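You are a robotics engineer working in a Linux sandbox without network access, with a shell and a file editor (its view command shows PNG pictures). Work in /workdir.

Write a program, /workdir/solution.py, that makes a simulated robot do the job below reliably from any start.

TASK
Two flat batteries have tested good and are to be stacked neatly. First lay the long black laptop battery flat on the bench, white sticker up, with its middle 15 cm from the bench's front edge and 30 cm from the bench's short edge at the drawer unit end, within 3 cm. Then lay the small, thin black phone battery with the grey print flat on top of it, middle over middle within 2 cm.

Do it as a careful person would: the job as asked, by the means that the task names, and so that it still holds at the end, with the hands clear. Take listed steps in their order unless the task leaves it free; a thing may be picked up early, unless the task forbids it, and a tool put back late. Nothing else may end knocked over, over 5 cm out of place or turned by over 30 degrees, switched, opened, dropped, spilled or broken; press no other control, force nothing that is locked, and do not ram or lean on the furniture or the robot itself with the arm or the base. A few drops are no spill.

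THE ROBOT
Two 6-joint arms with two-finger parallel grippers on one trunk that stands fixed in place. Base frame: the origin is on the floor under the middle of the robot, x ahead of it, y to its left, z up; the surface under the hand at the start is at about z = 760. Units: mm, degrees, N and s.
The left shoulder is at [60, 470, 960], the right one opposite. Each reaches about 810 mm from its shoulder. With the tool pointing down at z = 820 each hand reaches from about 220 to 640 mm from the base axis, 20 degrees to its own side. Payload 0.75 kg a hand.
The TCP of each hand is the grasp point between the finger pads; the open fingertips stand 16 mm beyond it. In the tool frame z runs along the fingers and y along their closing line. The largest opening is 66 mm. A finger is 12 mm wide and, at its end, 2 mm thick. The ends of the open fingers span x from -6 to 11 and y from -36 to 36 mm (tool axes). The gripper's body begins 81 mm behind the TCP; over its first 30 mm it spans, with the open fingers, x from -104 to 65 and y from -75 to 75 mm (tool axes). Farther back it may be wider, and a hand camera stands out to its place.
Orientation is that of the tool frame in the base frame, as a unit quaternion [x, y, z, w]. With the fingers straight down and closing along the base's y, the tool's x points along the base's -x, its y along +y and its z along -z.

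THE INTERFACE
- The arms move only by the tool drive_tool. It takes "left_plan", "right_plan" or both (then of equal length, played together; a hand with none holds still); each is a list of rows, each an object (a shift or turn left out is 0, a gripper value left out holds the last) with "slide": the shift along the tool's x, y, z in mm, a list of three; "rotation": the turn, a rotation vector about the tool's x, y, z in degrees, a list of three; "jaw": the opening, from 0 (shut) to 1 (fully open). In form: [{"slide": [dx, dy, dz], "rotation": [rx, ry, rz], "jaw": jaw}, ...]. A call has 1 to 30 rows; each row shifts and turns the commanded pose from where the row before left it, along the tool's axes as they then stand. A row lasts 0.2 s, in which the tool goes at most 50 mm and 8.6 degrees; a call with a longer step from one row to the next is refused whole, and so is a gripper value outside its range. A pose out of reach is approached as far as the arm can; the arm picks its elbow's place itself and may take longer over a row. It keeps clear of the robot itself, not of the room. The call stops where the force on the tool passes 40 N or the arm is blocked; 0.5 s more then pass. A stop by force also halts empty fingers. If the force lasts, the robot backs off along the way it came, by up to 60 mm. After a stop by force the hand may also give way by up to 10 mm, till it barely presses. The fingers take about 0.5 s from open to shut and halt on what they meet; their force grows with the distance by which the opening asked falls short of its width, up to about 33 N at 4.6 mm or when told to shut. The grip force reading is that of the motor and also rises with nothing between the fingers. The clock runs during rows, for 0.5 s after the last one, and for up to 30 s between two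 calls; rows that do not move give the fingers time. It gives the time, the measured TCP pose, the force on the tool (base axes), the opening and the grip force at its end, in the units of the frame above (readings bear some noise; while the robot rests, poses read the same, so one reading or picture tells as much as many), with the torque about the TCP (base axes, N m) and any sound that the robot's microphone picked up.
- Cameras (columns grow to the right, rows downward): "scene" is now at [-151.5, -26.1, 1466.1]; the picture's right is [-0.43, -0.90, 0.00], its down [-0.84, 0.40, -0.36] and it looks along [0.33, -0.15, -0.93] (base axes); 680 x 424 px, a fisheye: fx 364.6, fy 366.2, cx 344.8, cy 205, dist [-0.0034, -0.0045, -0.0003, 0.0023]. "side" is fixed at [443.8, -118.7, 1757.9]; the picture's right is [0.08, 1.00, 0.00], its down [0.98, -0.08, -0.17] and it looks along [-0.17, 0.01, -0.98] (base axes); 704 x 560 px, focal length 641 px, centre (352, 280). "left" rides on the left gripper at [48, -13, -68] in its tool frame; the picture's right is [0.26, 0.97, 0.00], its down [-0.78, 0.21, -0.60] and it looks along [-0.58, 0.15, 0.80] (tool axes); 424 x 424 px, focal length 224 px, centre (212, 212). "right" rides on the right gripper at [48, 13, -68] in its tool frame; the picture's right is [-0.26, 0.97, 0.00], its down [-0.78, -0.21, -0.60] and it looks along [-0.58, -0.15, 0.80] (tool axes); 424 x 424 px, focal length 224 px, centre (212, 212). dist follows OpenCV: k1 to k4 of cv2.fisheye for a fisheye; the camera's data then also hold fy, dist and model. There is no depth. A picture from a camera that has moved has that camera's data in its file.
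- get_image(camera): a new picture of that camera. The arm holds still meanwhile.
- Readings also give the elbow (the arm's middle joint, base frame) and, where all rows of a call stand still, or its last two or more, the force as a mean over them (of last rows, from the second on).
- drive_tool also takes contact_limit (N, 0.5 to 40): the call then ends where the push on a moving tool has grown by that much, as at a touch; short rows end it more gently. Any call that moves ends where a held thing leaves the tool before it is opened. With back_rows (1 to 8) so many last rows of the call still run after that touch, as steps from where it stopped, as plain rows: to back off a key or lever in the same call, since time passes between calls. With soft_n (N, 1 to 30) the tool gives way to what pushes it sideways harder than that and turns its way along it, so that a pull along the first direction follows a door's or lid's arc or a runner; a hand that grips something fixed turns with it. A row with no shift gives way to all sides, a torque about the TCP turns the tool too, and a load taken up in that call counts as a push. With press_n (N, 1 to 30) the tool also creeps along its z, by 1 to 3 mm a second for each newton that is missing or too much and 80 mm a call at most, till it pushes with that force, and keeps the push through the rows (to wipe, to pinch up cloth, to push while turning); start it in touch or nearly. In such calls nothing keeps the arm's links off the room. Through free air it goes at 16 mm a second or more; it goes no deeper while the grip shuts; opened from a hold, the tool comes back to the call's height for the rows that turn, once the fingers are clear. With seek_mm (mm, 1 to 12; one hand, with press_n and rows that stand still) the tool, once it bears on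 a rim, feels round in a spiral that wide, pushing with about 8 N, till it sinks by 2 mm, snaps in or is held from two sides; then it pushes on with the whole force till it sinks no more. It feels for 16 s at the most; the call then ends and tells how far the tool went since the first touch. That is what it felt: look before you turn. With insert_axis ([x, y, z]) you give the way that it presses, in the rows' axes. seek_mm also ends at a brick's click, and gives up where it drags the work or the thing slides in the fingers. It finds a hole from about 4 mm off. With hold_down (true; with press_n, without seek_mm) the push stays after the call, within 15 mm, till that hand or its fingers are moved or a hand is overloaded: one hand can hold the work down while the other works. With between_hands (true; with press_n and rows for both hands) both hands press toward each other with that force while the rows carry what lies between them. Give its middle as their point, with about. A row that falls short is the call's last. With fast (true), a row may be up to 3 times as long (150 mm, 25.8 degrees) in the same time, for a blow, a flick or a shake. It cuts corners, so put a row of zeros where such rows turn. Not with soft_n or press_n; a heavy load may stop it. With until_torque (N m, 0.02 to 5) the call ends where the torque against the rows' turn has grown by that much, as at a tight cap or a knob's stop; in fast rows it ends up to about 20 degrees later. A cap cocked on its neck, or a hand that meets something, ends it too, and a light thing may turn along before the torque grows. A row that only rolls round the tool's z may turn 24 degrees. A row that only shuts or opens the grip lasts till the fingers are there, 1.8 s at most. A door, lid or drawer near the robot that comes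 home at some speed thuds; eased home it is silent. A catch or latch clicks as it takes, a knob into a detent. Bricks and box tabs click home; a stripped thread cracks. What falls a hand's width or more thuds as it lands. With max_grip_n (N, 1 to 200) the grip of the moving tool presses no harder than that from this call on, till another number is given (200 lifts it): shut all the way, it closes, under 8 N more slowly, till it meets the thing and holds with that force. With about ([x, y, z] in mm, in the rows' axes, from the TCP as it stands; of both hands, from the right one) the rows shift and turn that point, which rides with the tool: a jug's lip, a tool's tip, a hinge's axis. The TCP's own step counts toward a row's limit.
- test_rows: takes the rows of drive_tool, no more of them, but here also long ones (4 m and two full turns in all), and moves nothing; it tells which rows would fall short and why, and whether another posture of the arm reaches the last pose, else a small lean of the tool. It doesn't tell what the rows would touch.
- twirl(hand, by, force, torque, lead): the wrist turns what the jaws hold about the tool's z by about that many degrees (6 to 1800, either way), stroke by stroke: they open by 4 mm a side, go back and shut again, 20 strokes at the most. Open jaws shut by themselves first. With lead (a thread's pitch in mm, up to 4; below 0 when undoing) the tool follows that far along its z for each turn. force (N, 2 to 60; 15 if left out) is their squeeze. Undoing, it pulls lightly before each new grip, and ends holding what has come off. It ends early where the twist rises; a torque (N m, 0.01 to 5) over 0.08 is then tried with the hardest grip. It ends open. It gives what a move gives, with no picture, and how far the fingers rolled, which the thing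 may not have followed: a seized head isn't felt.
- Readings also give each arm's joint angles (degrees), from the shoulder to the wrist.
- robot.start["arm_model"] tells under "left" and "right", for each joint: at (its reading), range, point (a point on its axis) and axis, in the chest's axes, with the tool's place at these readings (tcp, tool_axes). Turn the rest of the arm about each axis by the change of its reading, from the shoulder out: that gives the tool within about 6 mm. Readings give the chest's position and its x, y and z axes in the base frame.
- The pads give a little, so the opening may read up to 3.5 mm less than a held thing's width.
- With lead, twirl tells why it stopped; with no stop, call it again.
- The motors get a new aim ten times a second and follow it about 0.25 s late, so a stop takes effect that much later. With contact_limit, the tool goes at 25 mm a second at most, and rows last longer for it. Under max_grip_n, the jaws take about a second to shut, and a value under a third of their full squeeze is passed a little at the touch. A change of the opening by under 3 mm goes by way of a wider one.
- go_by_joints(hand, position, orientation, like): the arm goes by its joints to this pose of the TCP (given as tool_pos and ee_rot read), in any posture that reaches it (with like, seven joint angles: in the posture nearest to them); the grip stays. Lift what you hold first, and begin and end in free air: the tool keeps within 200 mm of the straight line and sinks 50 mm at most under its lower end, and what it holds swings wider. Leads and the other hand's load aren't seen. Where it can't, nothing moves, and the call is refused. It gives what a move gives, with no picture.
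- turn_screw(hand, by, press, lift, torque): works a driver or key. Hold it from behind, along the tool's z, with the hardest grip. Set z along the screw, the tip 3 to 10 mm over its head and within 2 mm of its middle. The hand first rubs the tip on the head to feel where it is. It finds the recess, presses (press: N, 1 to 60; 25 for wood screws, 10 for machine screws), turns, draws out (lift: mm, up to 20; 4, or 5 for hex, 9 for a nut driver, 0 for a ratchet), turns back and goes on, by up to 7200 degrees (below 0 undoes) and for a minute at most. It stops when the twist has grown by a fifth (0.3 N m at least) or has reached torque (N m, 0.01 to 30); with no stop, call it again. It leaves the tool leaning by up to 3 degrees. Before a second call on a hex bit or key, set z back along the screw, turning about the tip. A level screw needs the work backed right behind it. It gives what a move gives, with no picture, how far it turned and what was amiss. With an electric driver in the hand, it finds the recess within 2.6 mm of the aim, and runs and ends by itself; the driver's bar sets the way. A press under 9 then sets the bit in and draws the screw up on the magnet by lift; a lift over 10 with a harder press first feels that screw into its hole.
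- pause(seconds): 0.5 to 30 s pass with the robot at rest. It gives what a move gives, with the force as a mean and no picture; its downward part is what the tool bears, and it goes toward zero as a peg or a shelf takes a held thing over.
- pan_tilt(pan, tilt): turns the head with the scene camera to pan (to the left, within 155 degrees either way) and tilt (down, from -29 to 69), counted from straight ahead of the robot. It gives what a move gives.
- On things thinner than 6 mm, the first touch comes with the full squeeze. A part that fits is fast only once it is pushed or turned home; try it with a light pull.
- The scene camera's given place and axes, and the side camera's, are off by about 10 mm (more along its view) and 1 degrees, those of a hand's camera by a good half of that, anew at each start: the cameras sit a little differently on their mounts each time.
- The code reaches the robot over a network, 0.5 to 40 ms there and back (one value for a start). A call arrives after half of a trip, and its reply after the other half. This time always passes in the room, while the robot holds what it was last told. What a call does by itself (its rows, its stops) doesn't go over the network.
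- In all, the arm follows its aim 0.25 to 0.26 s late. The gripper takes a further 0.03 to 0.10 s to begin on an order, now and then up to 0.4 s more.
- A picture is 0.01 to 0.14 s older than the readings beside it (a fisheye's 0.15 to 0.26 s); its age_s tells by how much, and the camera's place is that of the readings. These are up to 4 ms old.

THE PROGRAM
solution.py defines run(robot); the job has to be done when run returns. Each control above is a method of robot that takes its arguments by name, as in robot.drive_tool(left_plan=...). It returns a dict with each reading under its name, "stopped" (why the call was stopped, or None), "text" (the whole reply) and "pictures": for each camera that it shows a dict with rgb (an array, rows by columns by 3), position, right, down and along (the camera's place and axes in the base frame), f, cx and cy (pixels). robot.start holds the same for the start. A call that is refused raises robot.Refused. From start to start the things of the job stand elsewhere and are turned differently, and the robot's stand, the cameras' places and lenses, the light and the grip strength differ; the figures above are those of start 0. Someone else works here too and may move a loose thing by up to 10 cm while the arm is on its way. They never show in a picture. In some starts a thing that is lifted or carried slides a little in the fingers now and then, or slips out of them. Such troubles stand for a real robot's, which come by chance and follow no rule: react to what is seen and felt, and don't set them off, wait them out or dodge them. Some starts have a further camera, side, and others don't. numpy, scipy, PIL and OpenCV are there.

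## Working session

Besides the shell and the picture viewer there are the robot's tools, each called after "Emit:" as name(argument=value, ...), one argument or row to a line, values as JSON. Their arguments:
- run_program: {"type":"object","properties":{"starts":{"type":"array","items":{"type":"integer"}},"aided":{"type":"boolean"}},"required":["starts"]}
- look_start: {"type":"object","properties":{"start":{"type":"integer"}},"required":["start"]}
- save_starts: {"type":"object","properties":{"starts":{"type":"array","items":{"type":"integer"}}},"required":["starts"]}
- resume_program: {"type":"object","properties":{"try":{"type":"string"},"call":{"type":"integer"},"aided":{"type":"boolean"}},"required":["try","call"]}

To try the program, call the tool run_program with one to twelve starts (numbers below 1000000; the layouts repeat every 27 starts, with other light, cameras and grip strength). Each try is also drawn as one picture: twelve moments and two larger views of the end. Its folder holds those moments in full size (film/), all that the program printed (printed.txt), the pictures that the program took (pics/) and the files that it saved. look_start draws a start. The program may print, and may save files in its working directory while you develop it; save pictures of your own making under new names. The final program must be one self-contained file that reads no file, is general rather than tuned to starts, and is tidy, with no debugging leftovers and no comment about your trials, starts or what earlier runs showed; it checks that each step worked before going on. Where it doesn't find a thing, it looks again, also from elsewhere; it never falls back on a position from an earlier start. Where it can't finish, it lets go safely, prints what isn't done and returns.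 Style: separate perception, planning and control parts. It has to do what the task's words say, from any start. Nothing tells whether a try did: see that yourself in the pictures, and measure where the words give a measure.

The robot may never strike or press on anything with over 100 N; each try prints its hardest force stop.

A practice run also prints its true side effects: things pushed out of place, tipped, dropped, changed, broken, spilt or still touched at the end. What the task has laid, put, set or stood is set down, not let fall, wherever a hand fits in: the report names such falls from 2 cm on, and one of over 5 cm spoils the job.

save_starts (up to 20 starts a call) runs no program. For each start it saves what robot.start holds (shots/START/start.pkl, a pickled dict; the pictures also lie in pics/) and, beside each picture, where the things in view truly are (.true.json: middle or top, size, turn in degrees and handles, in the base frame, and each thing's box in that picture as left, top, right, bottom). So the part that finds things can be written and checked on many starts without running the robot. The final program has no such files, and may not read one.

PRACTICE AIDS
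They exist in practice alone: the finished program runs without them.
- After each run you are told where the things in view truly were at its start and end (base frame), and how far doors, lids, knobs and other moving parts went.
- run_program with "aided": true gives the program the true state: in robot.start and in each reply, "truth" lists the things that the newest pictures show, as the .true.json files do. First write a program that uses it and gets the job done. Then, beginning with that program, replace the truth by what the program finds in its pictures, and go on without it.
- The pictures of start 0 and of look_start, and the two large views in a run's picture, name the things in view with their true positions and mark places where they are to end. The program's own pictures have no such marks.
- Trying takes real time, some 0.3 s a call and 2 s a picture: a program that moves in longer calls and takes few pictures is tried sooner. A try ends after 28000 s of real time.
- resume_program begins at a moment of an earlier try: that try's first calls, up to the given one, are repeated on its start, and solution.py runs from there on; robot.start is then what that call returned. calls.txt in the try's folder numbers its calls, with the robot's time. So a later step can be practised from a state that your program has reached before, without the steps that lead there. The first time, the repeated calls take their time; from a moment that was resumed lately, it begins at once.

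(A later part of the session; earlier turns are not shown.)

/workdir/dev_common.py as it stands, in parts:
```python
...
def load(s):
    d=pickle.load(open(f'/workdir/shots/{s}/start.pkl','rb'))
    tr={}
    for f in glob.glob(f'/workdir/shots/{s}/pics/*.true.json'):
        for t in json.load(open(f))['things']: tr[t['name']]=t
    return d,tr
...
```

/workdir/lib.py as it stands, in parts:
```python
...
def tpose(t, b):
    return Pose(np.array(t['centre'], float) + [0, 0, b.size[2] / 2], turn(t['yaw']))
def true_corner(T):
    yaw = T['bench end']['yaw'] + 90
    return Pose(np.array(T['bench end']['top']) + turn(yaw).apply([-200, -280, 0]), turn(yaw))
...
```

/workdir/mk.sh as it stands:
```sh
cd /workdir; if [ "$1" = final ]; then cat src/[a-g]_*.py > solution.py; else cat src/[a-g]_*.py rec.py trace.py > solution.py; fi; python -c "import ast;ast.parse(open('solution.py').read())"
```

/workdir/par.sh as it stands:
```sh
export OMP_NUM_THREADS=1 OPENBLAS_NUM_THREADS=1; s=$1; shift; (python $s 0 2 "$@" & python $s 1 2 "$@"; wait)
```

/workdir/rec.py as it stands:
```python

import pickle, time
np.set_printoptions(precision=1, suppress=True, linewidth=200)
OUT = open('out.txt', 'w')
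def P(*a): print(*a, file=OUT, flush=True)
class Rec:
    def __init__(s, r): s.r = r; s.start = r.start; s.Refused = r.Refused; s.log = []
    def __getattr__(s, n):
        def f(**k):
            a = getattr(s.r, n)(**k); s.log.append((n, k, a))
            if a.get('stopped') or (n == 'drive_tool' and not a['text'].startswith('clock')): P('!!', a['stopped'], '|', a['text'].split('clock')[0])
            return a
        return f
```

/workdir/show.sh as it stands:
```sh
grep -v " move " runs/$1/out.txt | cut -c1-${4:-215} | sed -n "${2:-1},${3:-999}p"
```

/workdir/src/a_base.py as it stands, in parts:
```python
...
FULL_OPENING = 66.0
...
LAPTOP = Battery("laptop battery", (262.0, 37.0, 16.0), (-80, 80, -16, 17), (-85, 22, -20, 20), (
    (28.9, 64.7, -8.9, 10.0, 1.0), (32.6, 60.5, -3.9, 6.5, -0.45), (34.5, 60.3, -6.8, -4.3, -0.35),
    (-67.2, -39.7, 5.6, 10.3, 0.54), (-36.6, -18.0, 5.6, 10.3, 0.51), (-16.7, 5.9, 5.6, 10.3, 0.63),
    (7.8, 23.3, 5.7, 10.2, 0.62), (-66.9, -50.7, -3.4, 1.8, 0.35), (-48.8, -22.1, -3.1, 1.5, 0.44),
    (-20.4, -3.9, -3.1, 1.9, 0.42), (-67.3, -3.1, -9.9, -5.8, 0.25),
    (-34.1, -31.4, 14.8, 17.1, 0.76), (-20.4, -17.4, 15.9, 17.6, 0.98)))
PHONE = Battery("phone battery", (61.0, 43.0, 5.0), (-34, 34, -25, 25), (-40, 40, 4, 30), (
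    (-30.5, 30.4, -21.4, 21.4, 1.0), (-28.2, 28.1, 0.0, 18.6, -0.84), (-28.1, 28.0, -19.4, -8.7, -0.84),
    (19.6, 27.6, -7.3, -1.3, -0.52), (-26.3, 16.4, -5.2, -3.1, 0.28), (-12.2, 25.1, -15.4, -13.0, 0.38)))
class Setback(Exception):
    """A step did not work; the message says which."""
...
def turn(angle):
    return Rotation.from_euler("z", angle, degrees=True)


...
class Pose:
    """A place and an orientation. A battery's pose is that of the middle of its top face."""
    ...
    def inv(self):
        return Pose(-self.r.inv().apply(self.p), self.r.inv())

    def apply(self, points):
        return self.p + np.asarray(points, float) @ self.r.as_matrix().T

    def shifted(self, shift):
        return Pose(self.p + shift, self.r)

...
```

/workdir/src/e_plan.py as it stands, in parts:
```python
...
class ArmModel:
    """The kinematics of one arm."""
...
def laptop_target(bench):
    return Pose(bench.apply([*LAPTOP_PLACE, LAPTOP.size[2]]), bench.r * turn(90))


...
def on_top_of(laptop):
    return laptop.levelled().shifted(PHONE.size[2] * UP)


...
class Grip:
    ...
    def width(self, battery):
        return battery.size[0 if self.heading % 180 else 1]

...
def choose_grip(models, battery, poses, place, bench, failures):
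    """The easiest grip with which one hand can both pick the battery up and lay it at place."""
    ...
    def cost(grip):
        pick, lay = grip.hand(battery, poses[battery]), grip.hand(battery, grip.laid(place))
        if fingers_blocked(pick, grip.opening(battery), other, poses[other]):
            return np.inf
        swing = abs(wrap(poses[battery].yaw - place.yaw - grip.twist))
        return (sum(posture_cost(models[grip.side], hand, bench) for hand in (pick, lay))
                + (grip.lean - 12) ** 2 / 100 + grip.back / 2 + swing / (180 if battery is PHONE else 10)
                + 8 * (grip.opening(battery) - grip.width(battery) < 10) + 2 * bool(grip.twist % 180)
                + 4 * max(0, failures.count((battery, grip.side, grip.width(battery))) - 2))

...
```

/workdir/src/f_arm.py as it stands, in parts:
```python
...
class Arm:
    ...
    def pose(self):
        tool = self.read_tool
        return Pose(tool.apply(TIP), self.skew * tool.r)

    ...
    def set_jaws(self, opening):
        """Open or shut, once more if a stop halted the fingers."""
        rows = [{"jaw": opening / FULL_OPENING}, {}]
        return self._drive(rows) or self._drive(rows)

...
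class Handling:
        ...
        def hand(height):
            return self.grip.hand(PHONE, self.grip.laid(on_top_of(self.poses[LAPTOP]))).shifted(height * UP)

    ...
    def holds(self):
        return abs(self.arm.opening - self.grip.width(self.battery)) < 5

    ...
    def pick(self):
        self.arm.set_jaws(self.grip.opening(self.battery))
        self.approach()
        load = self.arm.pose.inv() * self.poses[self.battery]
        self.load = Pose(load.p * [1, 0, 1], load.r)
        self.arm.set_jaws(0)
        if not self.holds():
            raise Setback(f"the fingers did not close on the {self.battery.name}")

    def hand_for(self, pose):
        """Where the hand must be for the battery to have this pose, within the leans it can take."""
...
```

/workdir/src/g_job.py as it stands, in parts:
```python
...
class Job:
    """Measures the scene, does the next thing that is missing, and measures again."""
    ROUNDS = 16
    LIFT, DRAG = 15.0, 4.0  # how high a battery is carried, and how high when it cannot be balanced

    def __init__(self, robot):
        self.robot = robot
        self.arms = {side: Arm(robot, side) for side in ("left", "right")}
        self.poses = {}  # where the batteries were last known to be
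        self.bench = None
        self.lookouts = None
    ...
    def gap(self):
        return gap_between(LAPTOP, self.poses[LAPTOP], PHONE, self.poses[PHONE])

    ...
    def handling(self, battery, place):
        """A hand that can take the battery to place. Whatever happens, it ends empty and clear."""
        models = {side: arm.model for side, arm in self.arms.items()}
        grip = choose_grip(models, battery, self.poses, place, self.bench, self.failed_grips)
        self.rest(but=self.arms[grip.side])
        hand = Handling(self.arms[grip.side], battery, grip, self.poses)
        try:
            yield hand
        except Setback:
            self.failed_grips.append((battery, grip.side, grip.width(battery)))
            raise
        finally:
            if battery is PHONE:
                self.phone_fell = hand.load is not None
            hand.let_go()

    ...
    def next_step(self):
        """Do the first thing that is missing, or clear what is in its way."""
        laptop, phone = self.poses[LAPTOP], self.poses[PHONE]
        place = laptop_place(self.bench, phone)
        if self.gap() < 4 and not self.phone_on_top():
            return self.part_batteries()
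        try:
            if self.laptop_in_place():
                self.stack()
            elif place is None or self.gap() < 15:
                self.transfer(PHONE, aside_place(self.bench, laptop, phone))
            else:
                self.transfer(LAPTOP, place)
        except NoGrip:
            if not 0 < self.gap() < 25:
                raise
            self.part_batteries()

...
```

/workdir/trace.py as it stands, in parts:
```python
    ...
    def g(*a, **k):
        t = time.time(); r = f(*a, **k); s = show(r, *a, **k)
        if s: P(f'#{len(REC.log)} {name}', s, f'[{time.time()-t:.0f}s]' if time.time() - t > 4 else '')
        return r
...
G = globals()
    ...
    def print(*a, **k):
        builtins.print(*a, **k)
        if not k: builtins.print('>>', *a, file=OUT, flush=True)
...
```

Emit:
run_program(
  starts=[6,12,23],
  aided=true,
)

```text
start 6: the program ran to its end; ended at 527 s after 376 calls; force stops 0; side effects: none; picture: runs/015_start6/film.png
truly, at the start (base frame, mm): laptop battery middle [478.0, -204.0, 768.0], turned -90.0 degrees; bench end top [400.0, -140.0, 760.0], turned -90.0 degrees; phone battery middle [294.0, 72.0, 762.0], turned 113.0 degrees; second network plug middle [417.0, 40.0, 765.0], turned -90.0 degrees; first network plug middle [417.0, 80.0, 765.0], turned -90.0 degrees; blue patch lead middle [477.0, 23.0, 763.0]; print key middle [617.0, -390.0, 831.0], slid to -0.0 (shut 0.0, open 2.0); blue memory bundle middle [506.0, 162.0, 785.0], turned -114.0 degrees; green memory bundle middle [520.0, 185.0, 770.0], turned -126.0 degrees; cable test key middle [562.0, 156.0, 785.0], slid to -0.0 (shut 0.0, open 2.0); clear memory tray middle [522.0, 183.0, 768.0], turned -126.0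 degrees; red test lead middle [587.0, 104.0, 788.0]; meter dial middle [604.0, 38.0, 800.0], turned to -60.0 degrees (shut -60.0, open 60.0); black banana plug middle [596.0, -7.0, 795.0], turned -166.0 degrees; label printer middle [655.0, -362.0, 802.0], turned -90.0 degrees; multimeter middle [602.0, 44.0, 778.0], turned -166.0 degrees
truly, at the end (base frame, mm): laptop battery middle [356.0, -115.0, 768.0], turned -89.0 degrees; bench end top [400.0, -140.0, 760.0], turned -90.0 degrees; phone battery middle [357.0, -118.0, 778.0], turned 92.0 degrees; monitor panel middle [746.0, 407.0, 950.0], turned to -0.0 degrees (shut 0.0, open 15.0)
truly, parts that move: print key slides from 0 (shut) to 2 (open) mm: -0 at the start, -0 to -0 on the way, -0 at the end; cable test key slides from 0 (shut) to 2 (open) mm: -0 at the start, -0 to -0 on the way, -0 at the end; meter dial turns from -60 (shut) to 60 (open) degrees: -60 at the start, -60 to -60 on the way, -60 at the end; monitor panel turns from 0 (shut) to 15 (open) degrees: -0 at the start, -0 to -0 on the way, -0 at the end; computer power button slides from 0 (shut) to 2 (open) mm: -0 at the start, -0 to -0 on the way, -0 at the end; mouse main button slides from 0 (shut) to 1 (open) mm: -0 at the start, -0 to -0 on the way, -0 at the end; first network plug latch slides from 0 (shut) to 1 (open) mm: -0 at the start, -0 to -0 on the way, -0 at the end; second network plug latch slides from 0 (shut) to 1 (open) mm: -0 at the start, -0 to -0 on the way, -0 at the end
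Setback: the laptop battery was not where it had been seen.
Setback: the phone battery slipped out of the fingers.
Setback: the phone battery slipped out of the fingers.
Setback: the phone battery slipped out of the fingers.
Setback: the phone battery slipped out of the fingers.
Done: the laptop battery lies 153 mm from the front edge and 302 mm from the short edge, with the phone battery 2 mm off its middle.

start 12: the program ran to its end; ended at 573 s after 364 calls; force stops 0; side effects: none; picture: runs/015_start12/film.png
truly, at the start (base frame, mm): laptop battery middle [477.0, -106.0, 768.0], turned -90.0 degrees; bench end top [400.0, -40.0, 760.0], turned -90.0 degrees; phone battery middle [283.0, 178.0, 762.0], turned 38.0 degrees; second network plug middle [417.0, 140.0, 765.0], turned -90.0 degrees; first network plug middle [417.0, 180.0, 765.0], turned -90.0 degrees; blue patch lead middle [477.0, 123.0, 763.0]; blue memory bundle middle [506.0, 261.0, 785.0], turned -114.0 degrees; black banana plug middle [596.0, 93.0, 795.0], turned -166.0 degrees; meter dial middle [604.0, 138.0, 800.0], turned to -60.0 degrees (shut -60.0, open 60.0); green memory bundle middle [520.0, 285.0, 770.0], turned -126.0 degrees; cable test key middle [562.0, 256.0, 785.0], slid to -0.0 (shut 0.0, open 2.0); red test lead middle [588.0, 204.0, 788.0]; clear memory tray middle [523.0, 283.0, 768.0], turned -126.0 degrees; multimeter middle [602.0, 144.0, 778.0], turned -166.0 degrees; red test probe middle [569.0, -15.0, 765.0], turned -93.0 degrees; red banana plug middle [631.0, 102.0, 795.0], turned -166.0 degrees
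truly, at the end (base frame, mm): laptop battery middle [350.0, -15.0, 768.0], turned -91.0 degrees; bench end top [400.0, -40.0, 760.0], turned -90.0 degrees; phone battery middle [350.0, -16.0, 778.0], turned 89.0 degrees; monitor panel middle [747.0, 507.0, 950.0], turned to -0.0 degrees (shut 0.0, open 15.0)
truly, parts that move: meter dial turns from -60 (shut) to 60 (open) degrees: -60 at the start, -60 to -60 on the way, -60 at the end; cable test key slides from 0 (shut) to 2 (open) mm: -0 at the start, -0 to -0 on the way, -0 at the end; monitor panel turns from 0 (shut) to 15 (open) degrees: -0 at the start, -0 to -0 on the way, -0 at the end; print key slides from 0 (shut) to 2 (open) mm: -0 at the start, -0 to -0 on the way, -0 at the end; computer power button slides from 0 (shut) to 2 (open) mm: -0 at the start, -0 to -0 on the way, -0 at the end; mouse main button slides from 0 (shut) to 1 (open) mm: -0 at the start, -0 to -0 on the way, -0 at the end; second network plug latch slides from 0 (shut) to 1 (open) mm: -0 at the start, -0 to -0 on the way, -0 at the end; mouse wheel turns from 0 (shut) to 360 (open) degrees: 0 at the start, 0 to 0 on the way, 0 at the end
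Setback: the laptop battery slipped out of the fingers.
Setback: the phone battery slipped out of the fingers.
Setback: the phone battery slipped out of the fingers.
Setback: the phone battery slipped out of the fingers.
Done: the laptop battery lies 150 mm from the front edge and 302 mm from the short edge, with the phone battery 2 mm off its middle.

start 23: the program ran to its end; ended at 447 s after 302 calls; force stops 0; side effects: none; picture: runs/015_start23/film.png
truly, at the start (base frame, mm): laptop battery middle [576.0, -199.0, 768.0], turned -135.0 degrees; bench end top [537.0, -99.0, 760.0], turned -135.0 degrees; phone battery middle [632.0, 126.0, 762.0], turned 41.0 degrees; print key middle [514.0, -429.0, 831.0], slid to -0.0 (shut 0.0, open 2.0); label printer middle [561.0, -436.0, 802.0], turned -135.0 degrees; red test probe middle [675.0, -201.0, 765.0], turned -138.0 degrees; black test probe middle [690.0, -223.0, 765.0], turned -138.0 degrees; computer power button middle [667.0, -434.0, 796.0], slid to -0.0 (shut 0.0, open 2.0); black test lead middle [752.0, -203.0, 774.0]; blue patch lead middle [707.0, -38.0, 763.0]; second network plug middle [677.0, 16.0, 765.0], turned -135.0 degrees; usb stick middle [752.0, -433.0, 832.0], turned -135.0 degrees; first network plug middle [705.0, 45.0, 765.0], turned -135.0 degrees; meter dial middle [808.0, -117.0, 800.0], turned to -60.0 degrees (shut -60.0, open 60.0)
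truly, at the end (base frame, mm): laptop battery middle [519.0, -48.0, 768.0], turned -137.0 degrees; bench end top [537.0, -99.0, 760.0], turned -135.0 degrees; phone battery middle [516.0, -46.0, 778.0], turned 43.0 degrees
truly, parts that move: print key slides from 0 (shut) to 2 (open) mm: -0 at the start, -0 to -0 on the way, -0 at the end; computer power button slides from 0 (shut) to 2 (open) mm: -0 at the start, -0 to -0 on the way, -0 at the end; meter dial turns from -60 (shut) to 60 (open) degrees: -60 at the start, -60 to -60 on the way, -60 at the end; top drawer slides from 0 (shut) to 400 (open) mm: 0 at the start, 0 to 0 on the way, 0 at the end; cable test key slides from 0 (shut) to 2 (open) mm: -0 at the start, -0 to -0 on the way, -0 at the end; second network plug latch slides from 0 (shut) to 1 (open) mm: -0 at the start, -0 to -0 on the way, -0 at the end; mouse main button slides from 0 (shut) to 1 (open) mm: -0 at the start, -0 to -0 on the way, -0 at the end; mouse menu button slides from 0 (shut) to 1 (open) mm: -0 at the start, -0 to -0 on the way, -0 at the end
Setback: the phone battery slipped out of the fingers.
Done: the laptop battery lies 148 mm from the front edge and 300 mm from the short edge, with the phone battery 3 mm off its middle.
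```

```bash
cd /workdir; for r in 6 12 23; do echo == $r; sh show.sh 015_start$r 1 400 250 | grep -v "observe\|uverr\|set_jaws\|lower_until\|calibrate" | sed 's/ t0.0//g; s/  */ /g' | cut -c1-215; done
```

```text
== 6
#21 measure_scene [([ 196.7 -416.6 760. ] y-0.5), {laptop: ([ 473.5 -206.5 776. ] y-90.3), phone : ([293.2 72. 765. ] y113.0)}] uv [275. 212.5 16. ] T[478.0, -204.0, 768.0] y-90 t0 T[294.0, 72.0, 762.0] y113 t0 [12s
#21 choose_grip Grip(side='right', heading=180, lean=12, twist=180, back=0) spare 137 181 place ([ 349.3 -117.9 776. ] y89.5) 
>> Setback: the laptop battery was not where it had been seen.
#40 measure_scene [([ 196.2 -419.8 760. ] y-0.5), {laptop: ([ 405.5 -214.2 776. ] y-90.4), phone : ([293.7 70.9 765. ] y112.9)}] uv [207.5 207.5 16. ] T[410.0, -212.0, 768.0] y-90 t0 T[294.0, 72.0, 762.0] y113 t0 [1
#40 choose_grip Grip(side='right', heading=180, lean=12, twist=180, back=0) spare 199 184 place ([ 348.8 -121.2 776. ] y89.5) 
#61 look_at_load load [ -4.1 -0. -12.3] [180. 12.9 0.4] s0.91 at ([ 355.1 -119.3 792.1] y-90.8 t0.6) T[354.0, -121.0, 783.0] y-88 t1 
#82 measure_scene [([ 195. -415.6 760. ] y-1.5), {laptop: ([ 352.7 -122.1 776. ] y-88.7), phone : ([294.8 69.9 765. ] y112.9)}] uv [150. 297.5 16. ] T[355.0, -120.0, 768.0] y-88 t0 T[294.0, 72.0, 762.0] y113 t0 [12s
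#82 choose_grip Grip(side='right', heading=0, lean=14, twist=180, back=0) spare 50 186 place ([ 352.7 -122.1 781. ] y-88.7) 
!! stopped in row 4 (right hand): the held thing left the tool; the commanded pose is now the measured one | 
>> Setback: the phone battery slipped out of the fingers.
#125 measure_scene [([ 194.7 -415.7 760. ] y-1.5), {laptop: ([ 352.4 -122.2 776. ] y-88.7), phone : ([301.3 68.8 765. ] y115.7)}] uv [150. 297.5 16. ] T[355.0, -120.0, 768.0] y-88 t0 T[301.0, 71.0, 762.0] y116 t0 [1
#125 choose_grip Grip(side='right', heading=0, lean=16, twist=180, back=0) spare 50 191 place ([ 352.4 -122.2 781. ] y-88.7) 
DROP at [ -1. -27.8 21.5]
>> Setback: the phone battery slipped out of the fingers.
#174 measure_scene [([ 193.9 -415.3 760. ] y-1.5), {laptop: ([ 351.7 -121.9 776. ] y-88.7), phone : ([ 313.9 -116.8 765. ] y91.7)}] uv [150. 297.5 16. ] T[355.0, -120.0, 768.0] y-88 t0 T[319.0, -121.0, 771.0] y92 t2
#174 choose_grip Grip(side='right', heading=180, lean=12, twist=0, back=60) spare 222 186 place ([ 396.7 -120.8 776. ] y-88.7) 
#198 look_at_load load [-58.4 0.8 6.7] [179.2 12.9 -0.4] s0.95 at ([ 402.5 -117.6 776.3] y-87.7 t0.3) T[398.0, -120.0, 768.0] y-85 t0 
#213 measure_scene [([ 192.8 -414.3 760. ] y-1.5), {laptop: ([ 398.1 -119.5 776. ] y-86.4), phone : ([ 307.1 -121.7 765. ] y91.8)}] uv [197.5 300. 16. ] T[402.0, -117.0, 768.0] y-86 t0 T[311.0, -122.0, 762.0] y93 t0
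#213 choose_grip Grip(side='right', heading=0, lean=12, twist=0, back=0) spare 211 229 place ([ 270.7 -116.2 765. ] y88.5) 
!! stopped in row 5 (right hand): the held thing left the tool; the commanded pose is now the measured one | 
>> Setback: the phone battery slipped out of the fingers.
#246 measure_scene [([ 193.3 -414.7 760. ] y-1.5), {laptop: ([ 398.6 -119.9 776. ] y-86.4), phone : ([ 276.8 -118.6 765. ] y88.0)}] uv [197.5 300. 16. ] T[402.0, -117.0, 768.0] y-86 t0 T[280.0, -120.0, 762.0] y89 t0
#246 choose_grip Grip(side='right', heading=180, lean=12, twist=180, back=0) spare 146 181 place ([ 351.1 -118.7 776. ] y88.5) 
#264 look_at_load load [ -2.5 0.1 -12.5] [-179.9 12.5 1.9] s0.91 at ([ 355.4 -113.8 793.4] y-91.4 t1.5) T[355.0, -115.0, 784.0] y-89 t0 
#285 measure_scene [([ 195.4 -416.9 760. ] y-1.0), {laptop: ([ 353.1 -117.1 776. ] y-89.5), phone : ([ 277.1 -119.6 765. ] y88.1)}] uv [152.5 302.5 16. ] T[356.0, -115.0, 768.0] y-89 t0 T[280.0, -120.0, 762.0] y89 t
#285 choose_grip Grip(side='right', heading=0, lean=12, twist=180, back=0) spare 229 177 place ([ 353.1 -117.1 781. ] y-89.5) 
!! stopped in row 1 (right hand): the held thing left the tool; the commanded pose is now the measured one | 
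>> Setback: the phone battery slipped out of the fingers.
#325 measure_scene [([ 195.3 -417.9 760. ] y-0.5), {laptop: ([ 353. -116.8 776. ] y-89.4), phone : ([ 299.9 -115.5 765. ] y90.8)}] uv [155. 302.5 16. ] T[356.0, -115.0, 768.0] y-89 t0 T[303.0, -116.0, 762.0] y91 t0 
#325 choose_grip Grip(side='right', heading=270, lean=12, twist=180, back=0) spare 200 172 place ([ 353. -116.8 781. ] y-89.4) 
#355 look_at_load load [-0.5 -0. -2.7] [-90.3 12.1 -0. ] s0.00 at ([ 354.5 -114.6 797.9] y88.9 t0.4) T[356.0, -117.0, 795.0] y91 t3 
#375 measure_scene [([ 194.6 -417.1 760. ] y-1.0), {laptop: ([ 352.4 -117.3 776. ] y-89.4), phone : ([ 353.6 -118.5 781. ] y91.0)}] uv [152.5 302.5 16. ] T[356.0, -115.0, 768.0] y-89 t0 T[357.0, -118.0, 778.0] y92 t
>> Done: the laptop battery lies 153 mm from the front edge and 302 mm from the short edge, with the phone battery 2 mm off its middle.
== 12
#21 measure_scene [([ 202.7 -323.4 760. ] y-0.5), {laptop: ([ 477. -115.8 776. ] y-89.1), phone : ([285.7 166.5 765. ] y38.0)}] uv [272.5 210. 16. ] T[477.0, -106.0, 768.0] y-90 t0 T[283.0, 178.0, 762.0] y38 t0 [16s
#21 choose_grip Grip(side='right', heading=180, lean=12, twist=180, back=0) spare 84 106 place ([355.3 -24.7 776. ] y89.5) 
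!! stopped in row 5 (right hand): the held thing left the tool; the commanded pose is now the measured one | 
>> Setback: the laptop battery slipped out of the fingers.
#56 measure_scene [([ 203.6 -326.1 760. ] y-0.5), {laptop: ([448.2 -93.2 776. ] y-89.2), phone : ([286.9 165.1 765. ] y37.9)}] uv [242.5 235. 16. ] T[446.0, -83.0, 768.0] y-90 t0 T[283.0, 178.0, 762.0] y38 t0 [15s]
#56 choose_grip Grip(side='right', heading=180, lean=12, twist=180, back=0) spare 93 108 place ([356.2 -27.4 776. ] y89.5) 
#79 look_at_load load [ -3.4 -0.1 -12.1] [180. 12.1 1. ] s0.91 at ([356.2 -22.3 788.2] y-90.6 t1.8) T[355.0, -14.0, 785.0] y-92 t1 
#98 measure_scene [([ 202.7 -330.4 760. ] y0.0), {laptop: ([357.7 -22.9 776. ] y-92.3), phone : ([286.4 166.3 765. ] y37.7)}] uv [155. 307.5 16. ] T[355.0, -12.0, 768.0] y-92 t0 T[283.0, 178.0, 762.0] y38 t0 [16s]
#98 choose_grip Grip(side='left', heading=180, lean=12, twist=180, back=0) spare 225 63 place ([357.7 -22.9 781. ] y-92.3) 
DROP at [ 0.5 -29.3 18.6]
>> Setback: the phone battery slipped out of the fingers.
#151 measure_scene [([ 203.7 -327.7 760. ] y0.0), {laptop: ([356.2 -22.7 776. ] y-92.1)}] uv [152.5 305. 16. ] T[355.0, -12.0, 768.0] y-92 t0 T[318.0, -10.0, 771.0] y88 t23 [16s]
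#151 choose_grip Grip(side='right', heading=180, lean=12, twist=0, back=60) spare 153 124 place ([401.1 -24.4 776. ] y-92.1) 
#168 look_at_load load [-62. 0.7 0.6] [179.7 12.5 0.2] s0.97 at ([397.3 -20.2 776. ] y-91.7 t0.4) T[399.0, -14.0, 772.0] y-93 t0 
#185 measure_scene [([ 209.1 -330.1 760. ] y0.5), {laptop: ([408.9 -23.4 776. ] y-92.5), phone : ([322.7 -19.8 765. ] y88.3)}] uv [202.5 305. 16. ] T[403.0, -12.0, 768.0] y-93 t0 T[316.0, -11.0, 762.0] y88 t0 [15s]
#185 choose_grip Grip(side='left', heading=180, lean=12, twist=0, back=0) spare 85 99 place ([276.4 -29.5 765. ] y90.5) 
!! stopped in row 5 (left hand): the held thing left the tool; the commanded pose is now the measured one | 
>> Setback: the phone battery slipped out of the fingers.
#225 measure_scene [([ 203.6 -326.4 760. ] y-0.5), {laptop: ([408.8 -23.2 776. ] y-92.5), phone : ([312.2 -24.3 765. ] y88.0)}] uv [202.5 305. 16. ] T[403.0, -12.0, 768.0] y-93 t0 T[305.0, -15.0, 762.0] y88 t0 [13s]
#225 choose_grip Grip(side='left', heading=180, lean=12, twist=0, back=0) spare 87 101 place ([276.3 -27. 765. ] y89.5) 
#254 look_at_load load [ 1.3 0.1 -3.5] [-180. 12.4 0.8] s0.94 at ([273.5 -13.3 780.5] y89.5 t0.4) T[270.0, -18.0, 777.0] y88 t0 
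!! stopped in row 1 (left hand): the held thing left the tool; the commanded pose is now the measured one | 
>> Setback: the phone battery slipped out of the fingers.
#271 measure_scene [([ 206.5 -328.6 760. ] y0.0), {laptop: ([409. -23.6 776. ] y-92.2), phone : ([277.7 -28.7 765. ] y87.7)}] uv [202.5 305. 16. ] T[403.0, -12.0, 768.0] y-93 t0 T[270.0, -19.0, 762.0] y88 t0 [16s]
#271 choose_grip Grip(side='right', heading=180, lean=12, twist=180, back=0) spare 72 108 place ([356.5 -28.6 776. ] y90.0) 
#293 look_at_load load [ -3. -0.1 -12.1] [179.9 11.6 -0.6] s0.92 at ([351. -24.7 788.7] y-89.6 t1.0) T[349.0, -16.0, 786.0] y-91 t1 
#314 measure_scene [([ 210.4 -330.1 760. ] y0.5), {laptop: ([357.8 -26.3 776. ] y-90.7), phone : ([278.2 -28.4 765. ] y87.7)}] uv [150. 302.5 16. ] T[350.0, -15.0, 768.0] y-91 t0 T[270.0, -19.0, 762.0] y88 t0 [14s]
#314 choose_grip Grip(side='right', heading=0, lean=12, twist=180, back=0) spare 151 105 place ([357.8 -26.3 781. ] y-90.7) 
#344 look_at_load load [ 1.7 0.1 -4.5] [-0. 12.4 -0.2] s0.90 at ([350.3 -27.2 790.3] y89.5 t0.1) T[348.0, -20.0, 791.0] y88 t3 
#363 measure_scene [([ 204.7 -327.9 760. ] y-0.5), {laptop: ([357.4 -26.8 776. ] y-90.8), phone : ([357.2 -25.1 781. ] y88.7)}] uv [150. 302.5 16. ] T[350.0, -15.0, 768.0] y-91 t0 T[350.0, -16.0, 778.0] y89 t0 [13s]
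>> Done: the laptop battery lies 150 mm from the front edge and 302 mm from the short edge, with the phone battery 2 mm off its middle.
== 23
#21 measure_scene [([ 197.6 -165.3 760. ] y-43.5), {laptop: ([ 571.7 -199.7 776. ] y-132.7), phone : ([619.1 124.9 765. ] y42.3)}] uv [295. 232.5 16. ] T[576.0, -199.0, 768.0] y-135 t0 T[632.0, 126.0, 762.0] y41 t0 
#21 choose_grip Grip(side='right', heading=180, lean=18, twist=180, back=0) spare 87 52 place ([513. -50.9 776. ] y46.5) 
#48 look_at_load load [ -5.1 -0.1 -11.4] [180. 16.8 -0. ] s0.91 at ([518.4 -54.8 787.3] y-133.6 t1.2) T[516.0, -46.0, 784.0] y-137 t2 
#65 measure_scene [([ 198.3 -167.9 760. ] y-43.5), {laptop: ([510. -50.1 776. ] y-135.5), phone : ([620. 124.4 765. ] y42.3)}] uv [145. 300. 16.] T[517.0, -46.0, 768.0] y-137 t0 T[632.0, 126.0, 762.0] y41 t0 [16s]
#65 choose_grip Grip(side='left', heading=270, lean=32, twist=180, back=0) spare 54 30 place ([510. -50.1 781. ] y-135.5) 
DROP at [ 0.4 -30.5 19.3]
>> Setback: the phone battery slipped out of the fingers.
#122 measure_scene [([ 194.8 -166.2 760. ] y-43.0), {laptop: ([507.2 -47.4 776. ] y-135.2), phone : ([483.2 -19.9 765. ] y43.1)}] uv [147.5 300. 16. ] T[517.0, -46.0, 768.0] y-137 t0 T[489.0, -24.0, 771.0] y41 t24 [
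#122 choose_grip Grip(side='right', heading=180, lean=12, twist=0, back=60) spare 92 89 place ([538.9 -79.4 776. ] y-135.2) 
#144 look_at_load load [-62. 0.3 1.9] [179.8 13.8 -0.5] s0.97 at ([549.5 -81.9 782. ] y-135.0 t1.4) T[550.0, -78.0, 777.0] y-138 t1 
#161 measure_scene [([ 196. -167.6 760. ] y-43.0), {laptop: ([541.4 -79.5 776. ] y-136.6), phone : ([478.6 -22.5 765. ] y45.0)}] uv [192.5 300. 16. ] T[549.0, -79.0, 768.0] y-139 t0 T[486.0, -21.0, 762.0] y43 t0 [16
#161 choose_grip Grip(side='right', heading=0, lean=16, twist=0, back=0) spare 49 47 place ([451.8 4. 765. ] y47.0) 
#187 look_at_load load [ 0.7 0. -3.2] [-0.5 16. 0.3] s0.90 at ([465.2 -2.4 781.6] y46.6 t1.0) T[461.0, 7.0, 782.0] y43 t1 
#209 measure_scene [([ 195.9 -164.8 760. ] y-43.5), {laptop: ([542. -79.7 776. ] y-136.6), phone : ([453.2 4.5 765. ] y45.4)}] uv [192.5 300. 16. ] T[549.0, -79.0, 768.0] y-139 t0 T[461.0, 7.0, 762.0] y44 t0 [11s]
#209 choose_grip Grip(side='right', heading=180, lean=18, twist=180, back=0) spare 49 53 place ([511.2 -50.5 776. ] y46.5) 
#232 look_at_load load [ -5.1 -0.1 -11.1] [179.7 16.2 -2.6] s0.92 at ([520.7 -58.3 787.2] y-132.9 t2.0) T[518.0, -49.0, 783.0] y-136 t1 
#251 measure_scene [([ 196.2 -165.8 760. ] y-43.5), {laptop: ([509.7 -49.7 776. ] y-135.1), phone : ([451.7 4.6 765. ] y45.3)}] uv [147.5 300. 16. ] T[519.0, -48.0, 768.0] y-137 t0 T[461.0, 7.0, 762.0] y44 t0 [15s]
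#251 choose_grip Grip(side='right', heading=0, lean=18, twist=180, back=0) spare 54 53 place ([509.7 -49.7 781. ] y-135.1) 
#283 look_at_load load [ 2.7 -0.1 -3.5] [-0.5 18.8 -0. ] s0.90 at ([519.8 -54.8 797.9] y46.4 t0.8) T[516.0, -46.0, 799.0] y43 t2 
#301 measure_scene [([ 196.2 -165.8 760. ] y-43.5), {laptop: ([509.7 -49.8 776. ] y-135.2), phone : ([508.1 -47.3 781. ] y44.9)}] uv [147.5 300. 16. ] T[519.0, -48.0, 768.0] y-137 t0 T[516.0, -46.0, 778.0] y43 t0 [1
>> Done: the laptop battery lies 148 mm from the front edge and 300 mm from the short edge, with the phone battery 3 mm off its middle.
```

```bash
cd /workdir; python - <<'E'
def edit(p,*pairs):
    s=open(p).read()
    for a,b in pairs:
        assert s.count(a)==1,(s.count(a),a)
        s=s.replace(a,b)
    open(p,'w').write(s)
edit('src/f_arm.py',('''        load = self.arm.pose.inv() * self.poses[self.battery]
        self.load = Pose(load.p * [1, 0, 1], load.r)
        self.arm.set_jaws(0)
        if not self.holds():
            raise Setback(f"the fingers did not close on the {self.battery.name}")
''','''        load = self.arm.pose.inv() * self.poses[self.battery]
        self.arm.set_jaws(0)
        if not self.holds():
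            self.arm.set_jaws(FULL_OPENING)
            raise Setback(f"the fingers did not close on the {self.battery.name}")
        self.load = Pose(load.p * [1, 0, 1], load.r)
'''))
edit('src/g_job.py',('''            self.failed_grips.append((battery, grip.side, grip.width(battery)))
''','''            if hand.load is None:
                self.failed_grips.append((battery, grip.side, grip.width(battery)))
'''),('ROUNDS = 16','ROUNDS = 24'),('self.gap() < 4 and','self.gap() < 6 and'))
edit('src/e_plan.py',('grip.width(battery))) - 2))','grip.width(battery))) - 1))'))
E
cat > t32.py <<'E'
from lib import *
import json
for n in [0,2,3,4,8,16,23][int(sys.argv[1])::int(sys.argv[2])]:
    st=pickle.load(open(f'shots/{n}/start.pkl','rb')); T={}
    for f in glob.glob(f'shots/{n}/**/*.true.json',recursive=True):
        d=json.load(open(f)); d=d if isinstance(d,list) else d.get('things',d)
        T.update({t['name']:t for t in d})
    M={s:ArmModel(st,s) for s in ('left','right')}; C=true_corner(T)
    L,Q=tpose(T[LAPTOP.name],LAPTOP),tpose(T[PHONE.name],PHONE); G=laptop_target(C)
    for what in ('L','P','L2'):
        out=[]
        for a in range(0,360,45):
            d=C.r.apply(turn(a).apply([100,0,0]))
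            b,P,pl={'L':(LAPTOP,{LAPTOP:L.shifted(d),PHONE:Q},G),'L2':(LAPTOP,{LAPTOP:G.shifted(d),PHONE:Q},G),'P':(PHONE,{LAPTOP:G,PHONE:Q.shifted(d)},on_top_of(G))}[what]
            if C.inv().apply(P[b].p)[0]<25: out.append('off'); continue
            try: g=choose_grip(M,b,P,pl,C,[]); out.append(f'{g.side[0]}{g.heading}/{g.lean}'+(f'b{g.back}' if g.back else ''))
            except NoGrip: out.append('NONE')
        print(n,what,' '.join(out),flush=True)
E
sh par.sh t32.py | sort -n
```

```text
0 L r180/14 r180/16 r180/12 r180/12 r180/12 r180/12 r180/12 r180/12
0 L2 r0/12 r0/12 r0/12 r0/12 r0/12 r0/12 r0/12 r0/12
0 P l180/26 l180/26 l180/26 off off off r0/12 r0/38
2 L r180/38 r180/38 r180/24 r180/12 r180/12 r180/12 r180/12 r180/18
2 L2 r0/16 r0/26 r0/16 r0/12 r0/12 r0/12 r0/12 r0/12
2 P l180/26 l180/26 l180/26 l0/22 off r180/12 r90/18 r180/26
3 L r180/34 r180/38 l0/18 l0/12 r180/12 r180/12 r180/12 r180/12
3 L2 r0/16 l180/12 l180/12 l180/12 l180/12 r0/12 r0/12 r0/12
3 P l0/12 l0/12 l0/12 l270/12 off r180/30 NONE l90/12
4 L r180/18 r180/32 r180/34 r180/22 r180/18 r180/18 r180/18 r180/18
4 L2 r0/22 r0/38 r0/38 r0/38 r0/20 r0/18 r0/18 r0/18
4 P NONE NONE l270/38 l270/34 l270/34 l270/34 NONE NONE
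8 L r180/18 r180/28 r180/28 r180/18 r180/18 r180/18 r180/18 r180/18
8 L2 r0/22 r0/38 r0/38 r0/38 r0/20 r0/18 r0/18 r0/18
8 P NONE NONE l0/38 l0/34 off l0/34 NONE NONE
16 L r180/18 r180/28 r180/30 r180/18 r180/18 r180/18 r180/18 r180/18
16 L2 r0/22 r0/38 r0/38 r0/38 r0/20 r0/18 r0/18 r0/18
16 P NONE NONE l270/34 off off off l270/34 NONE
23 L r180/20 r180/34 r180/34 r180/22 r180/18 r180/18 r180/18 r180/18
23 L2 r0/22 r0/38 r0/38 r0/38 r0/20 r0/18 r0/18 r0/18
23 P NONE NONE l270/34 l270/34 off l0/34 l270/34 NONE
```

```bash
cd /workdir; for r in 014_start19 011_start2 011_start11; do grep "measure_scene \[" runs/$r/out.txt | sed 's/.*] T\[/T[/; s/\[[0-9]*s\]//' ; echo; done; sh mk.sh
```

```text
T[553.0, -181.0, 768.0] y-135 t0 T[637.0, 114.0, 762.0] y28 t0 
T[522.0, -49.0, 768.0] y-133 t0 T[637.0, 114.0, 762.0] y28 t0 
T[522.0, -49.0, 768.0] y-133 t0 T[617.0, 163.0, 762.0] y25 t0 
T[519.0, -52.0, 768.0] y-133 t0 T[519.0, -56.0, 778.0] y-43 t0 

T[520.0, -159.0, 768.0] y-90 t0 T[355.0, 133.0, 762.0] y-107 t0 
T[408.0, -65.0, 768.0] y-87 t0 T[355.0, 133.0, 762.0] y-107 t0 
T[408.0, -65.0, 768.0] y-87 t0 T[377.0, 196.0, 762.0] y-109 t0 
T[407.0, -65.0, 768.0] y-87 t0 T[410.0, -68.0, 778.0] y96 t0 

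T[485.0, -108.0, 768.0] y-90 t0 T[289.0, 189.0, 762.0] y100 t0 
T[402.0, -94.0, 768.0] y-92 t0 T[289.0, 189.0, 762.0] y100 t0 
T[373.0, -45.0, 768.0] y-91 t0 T[289.0, 189.0, 762.0] y100 t0 
T[373.0, -45.0, 768.0] y-91 t0 T[289.0, 189.0, 762.0] y100 t0 
T[354.0, -17.0, 768.0] y-91 t0 T[289.0, 189.0, 762.0] y100 t0 
T[354.0, -17.0, 768.0] y-91 t0 T[355.0, -21.0, 778.0] y89 t0 
```

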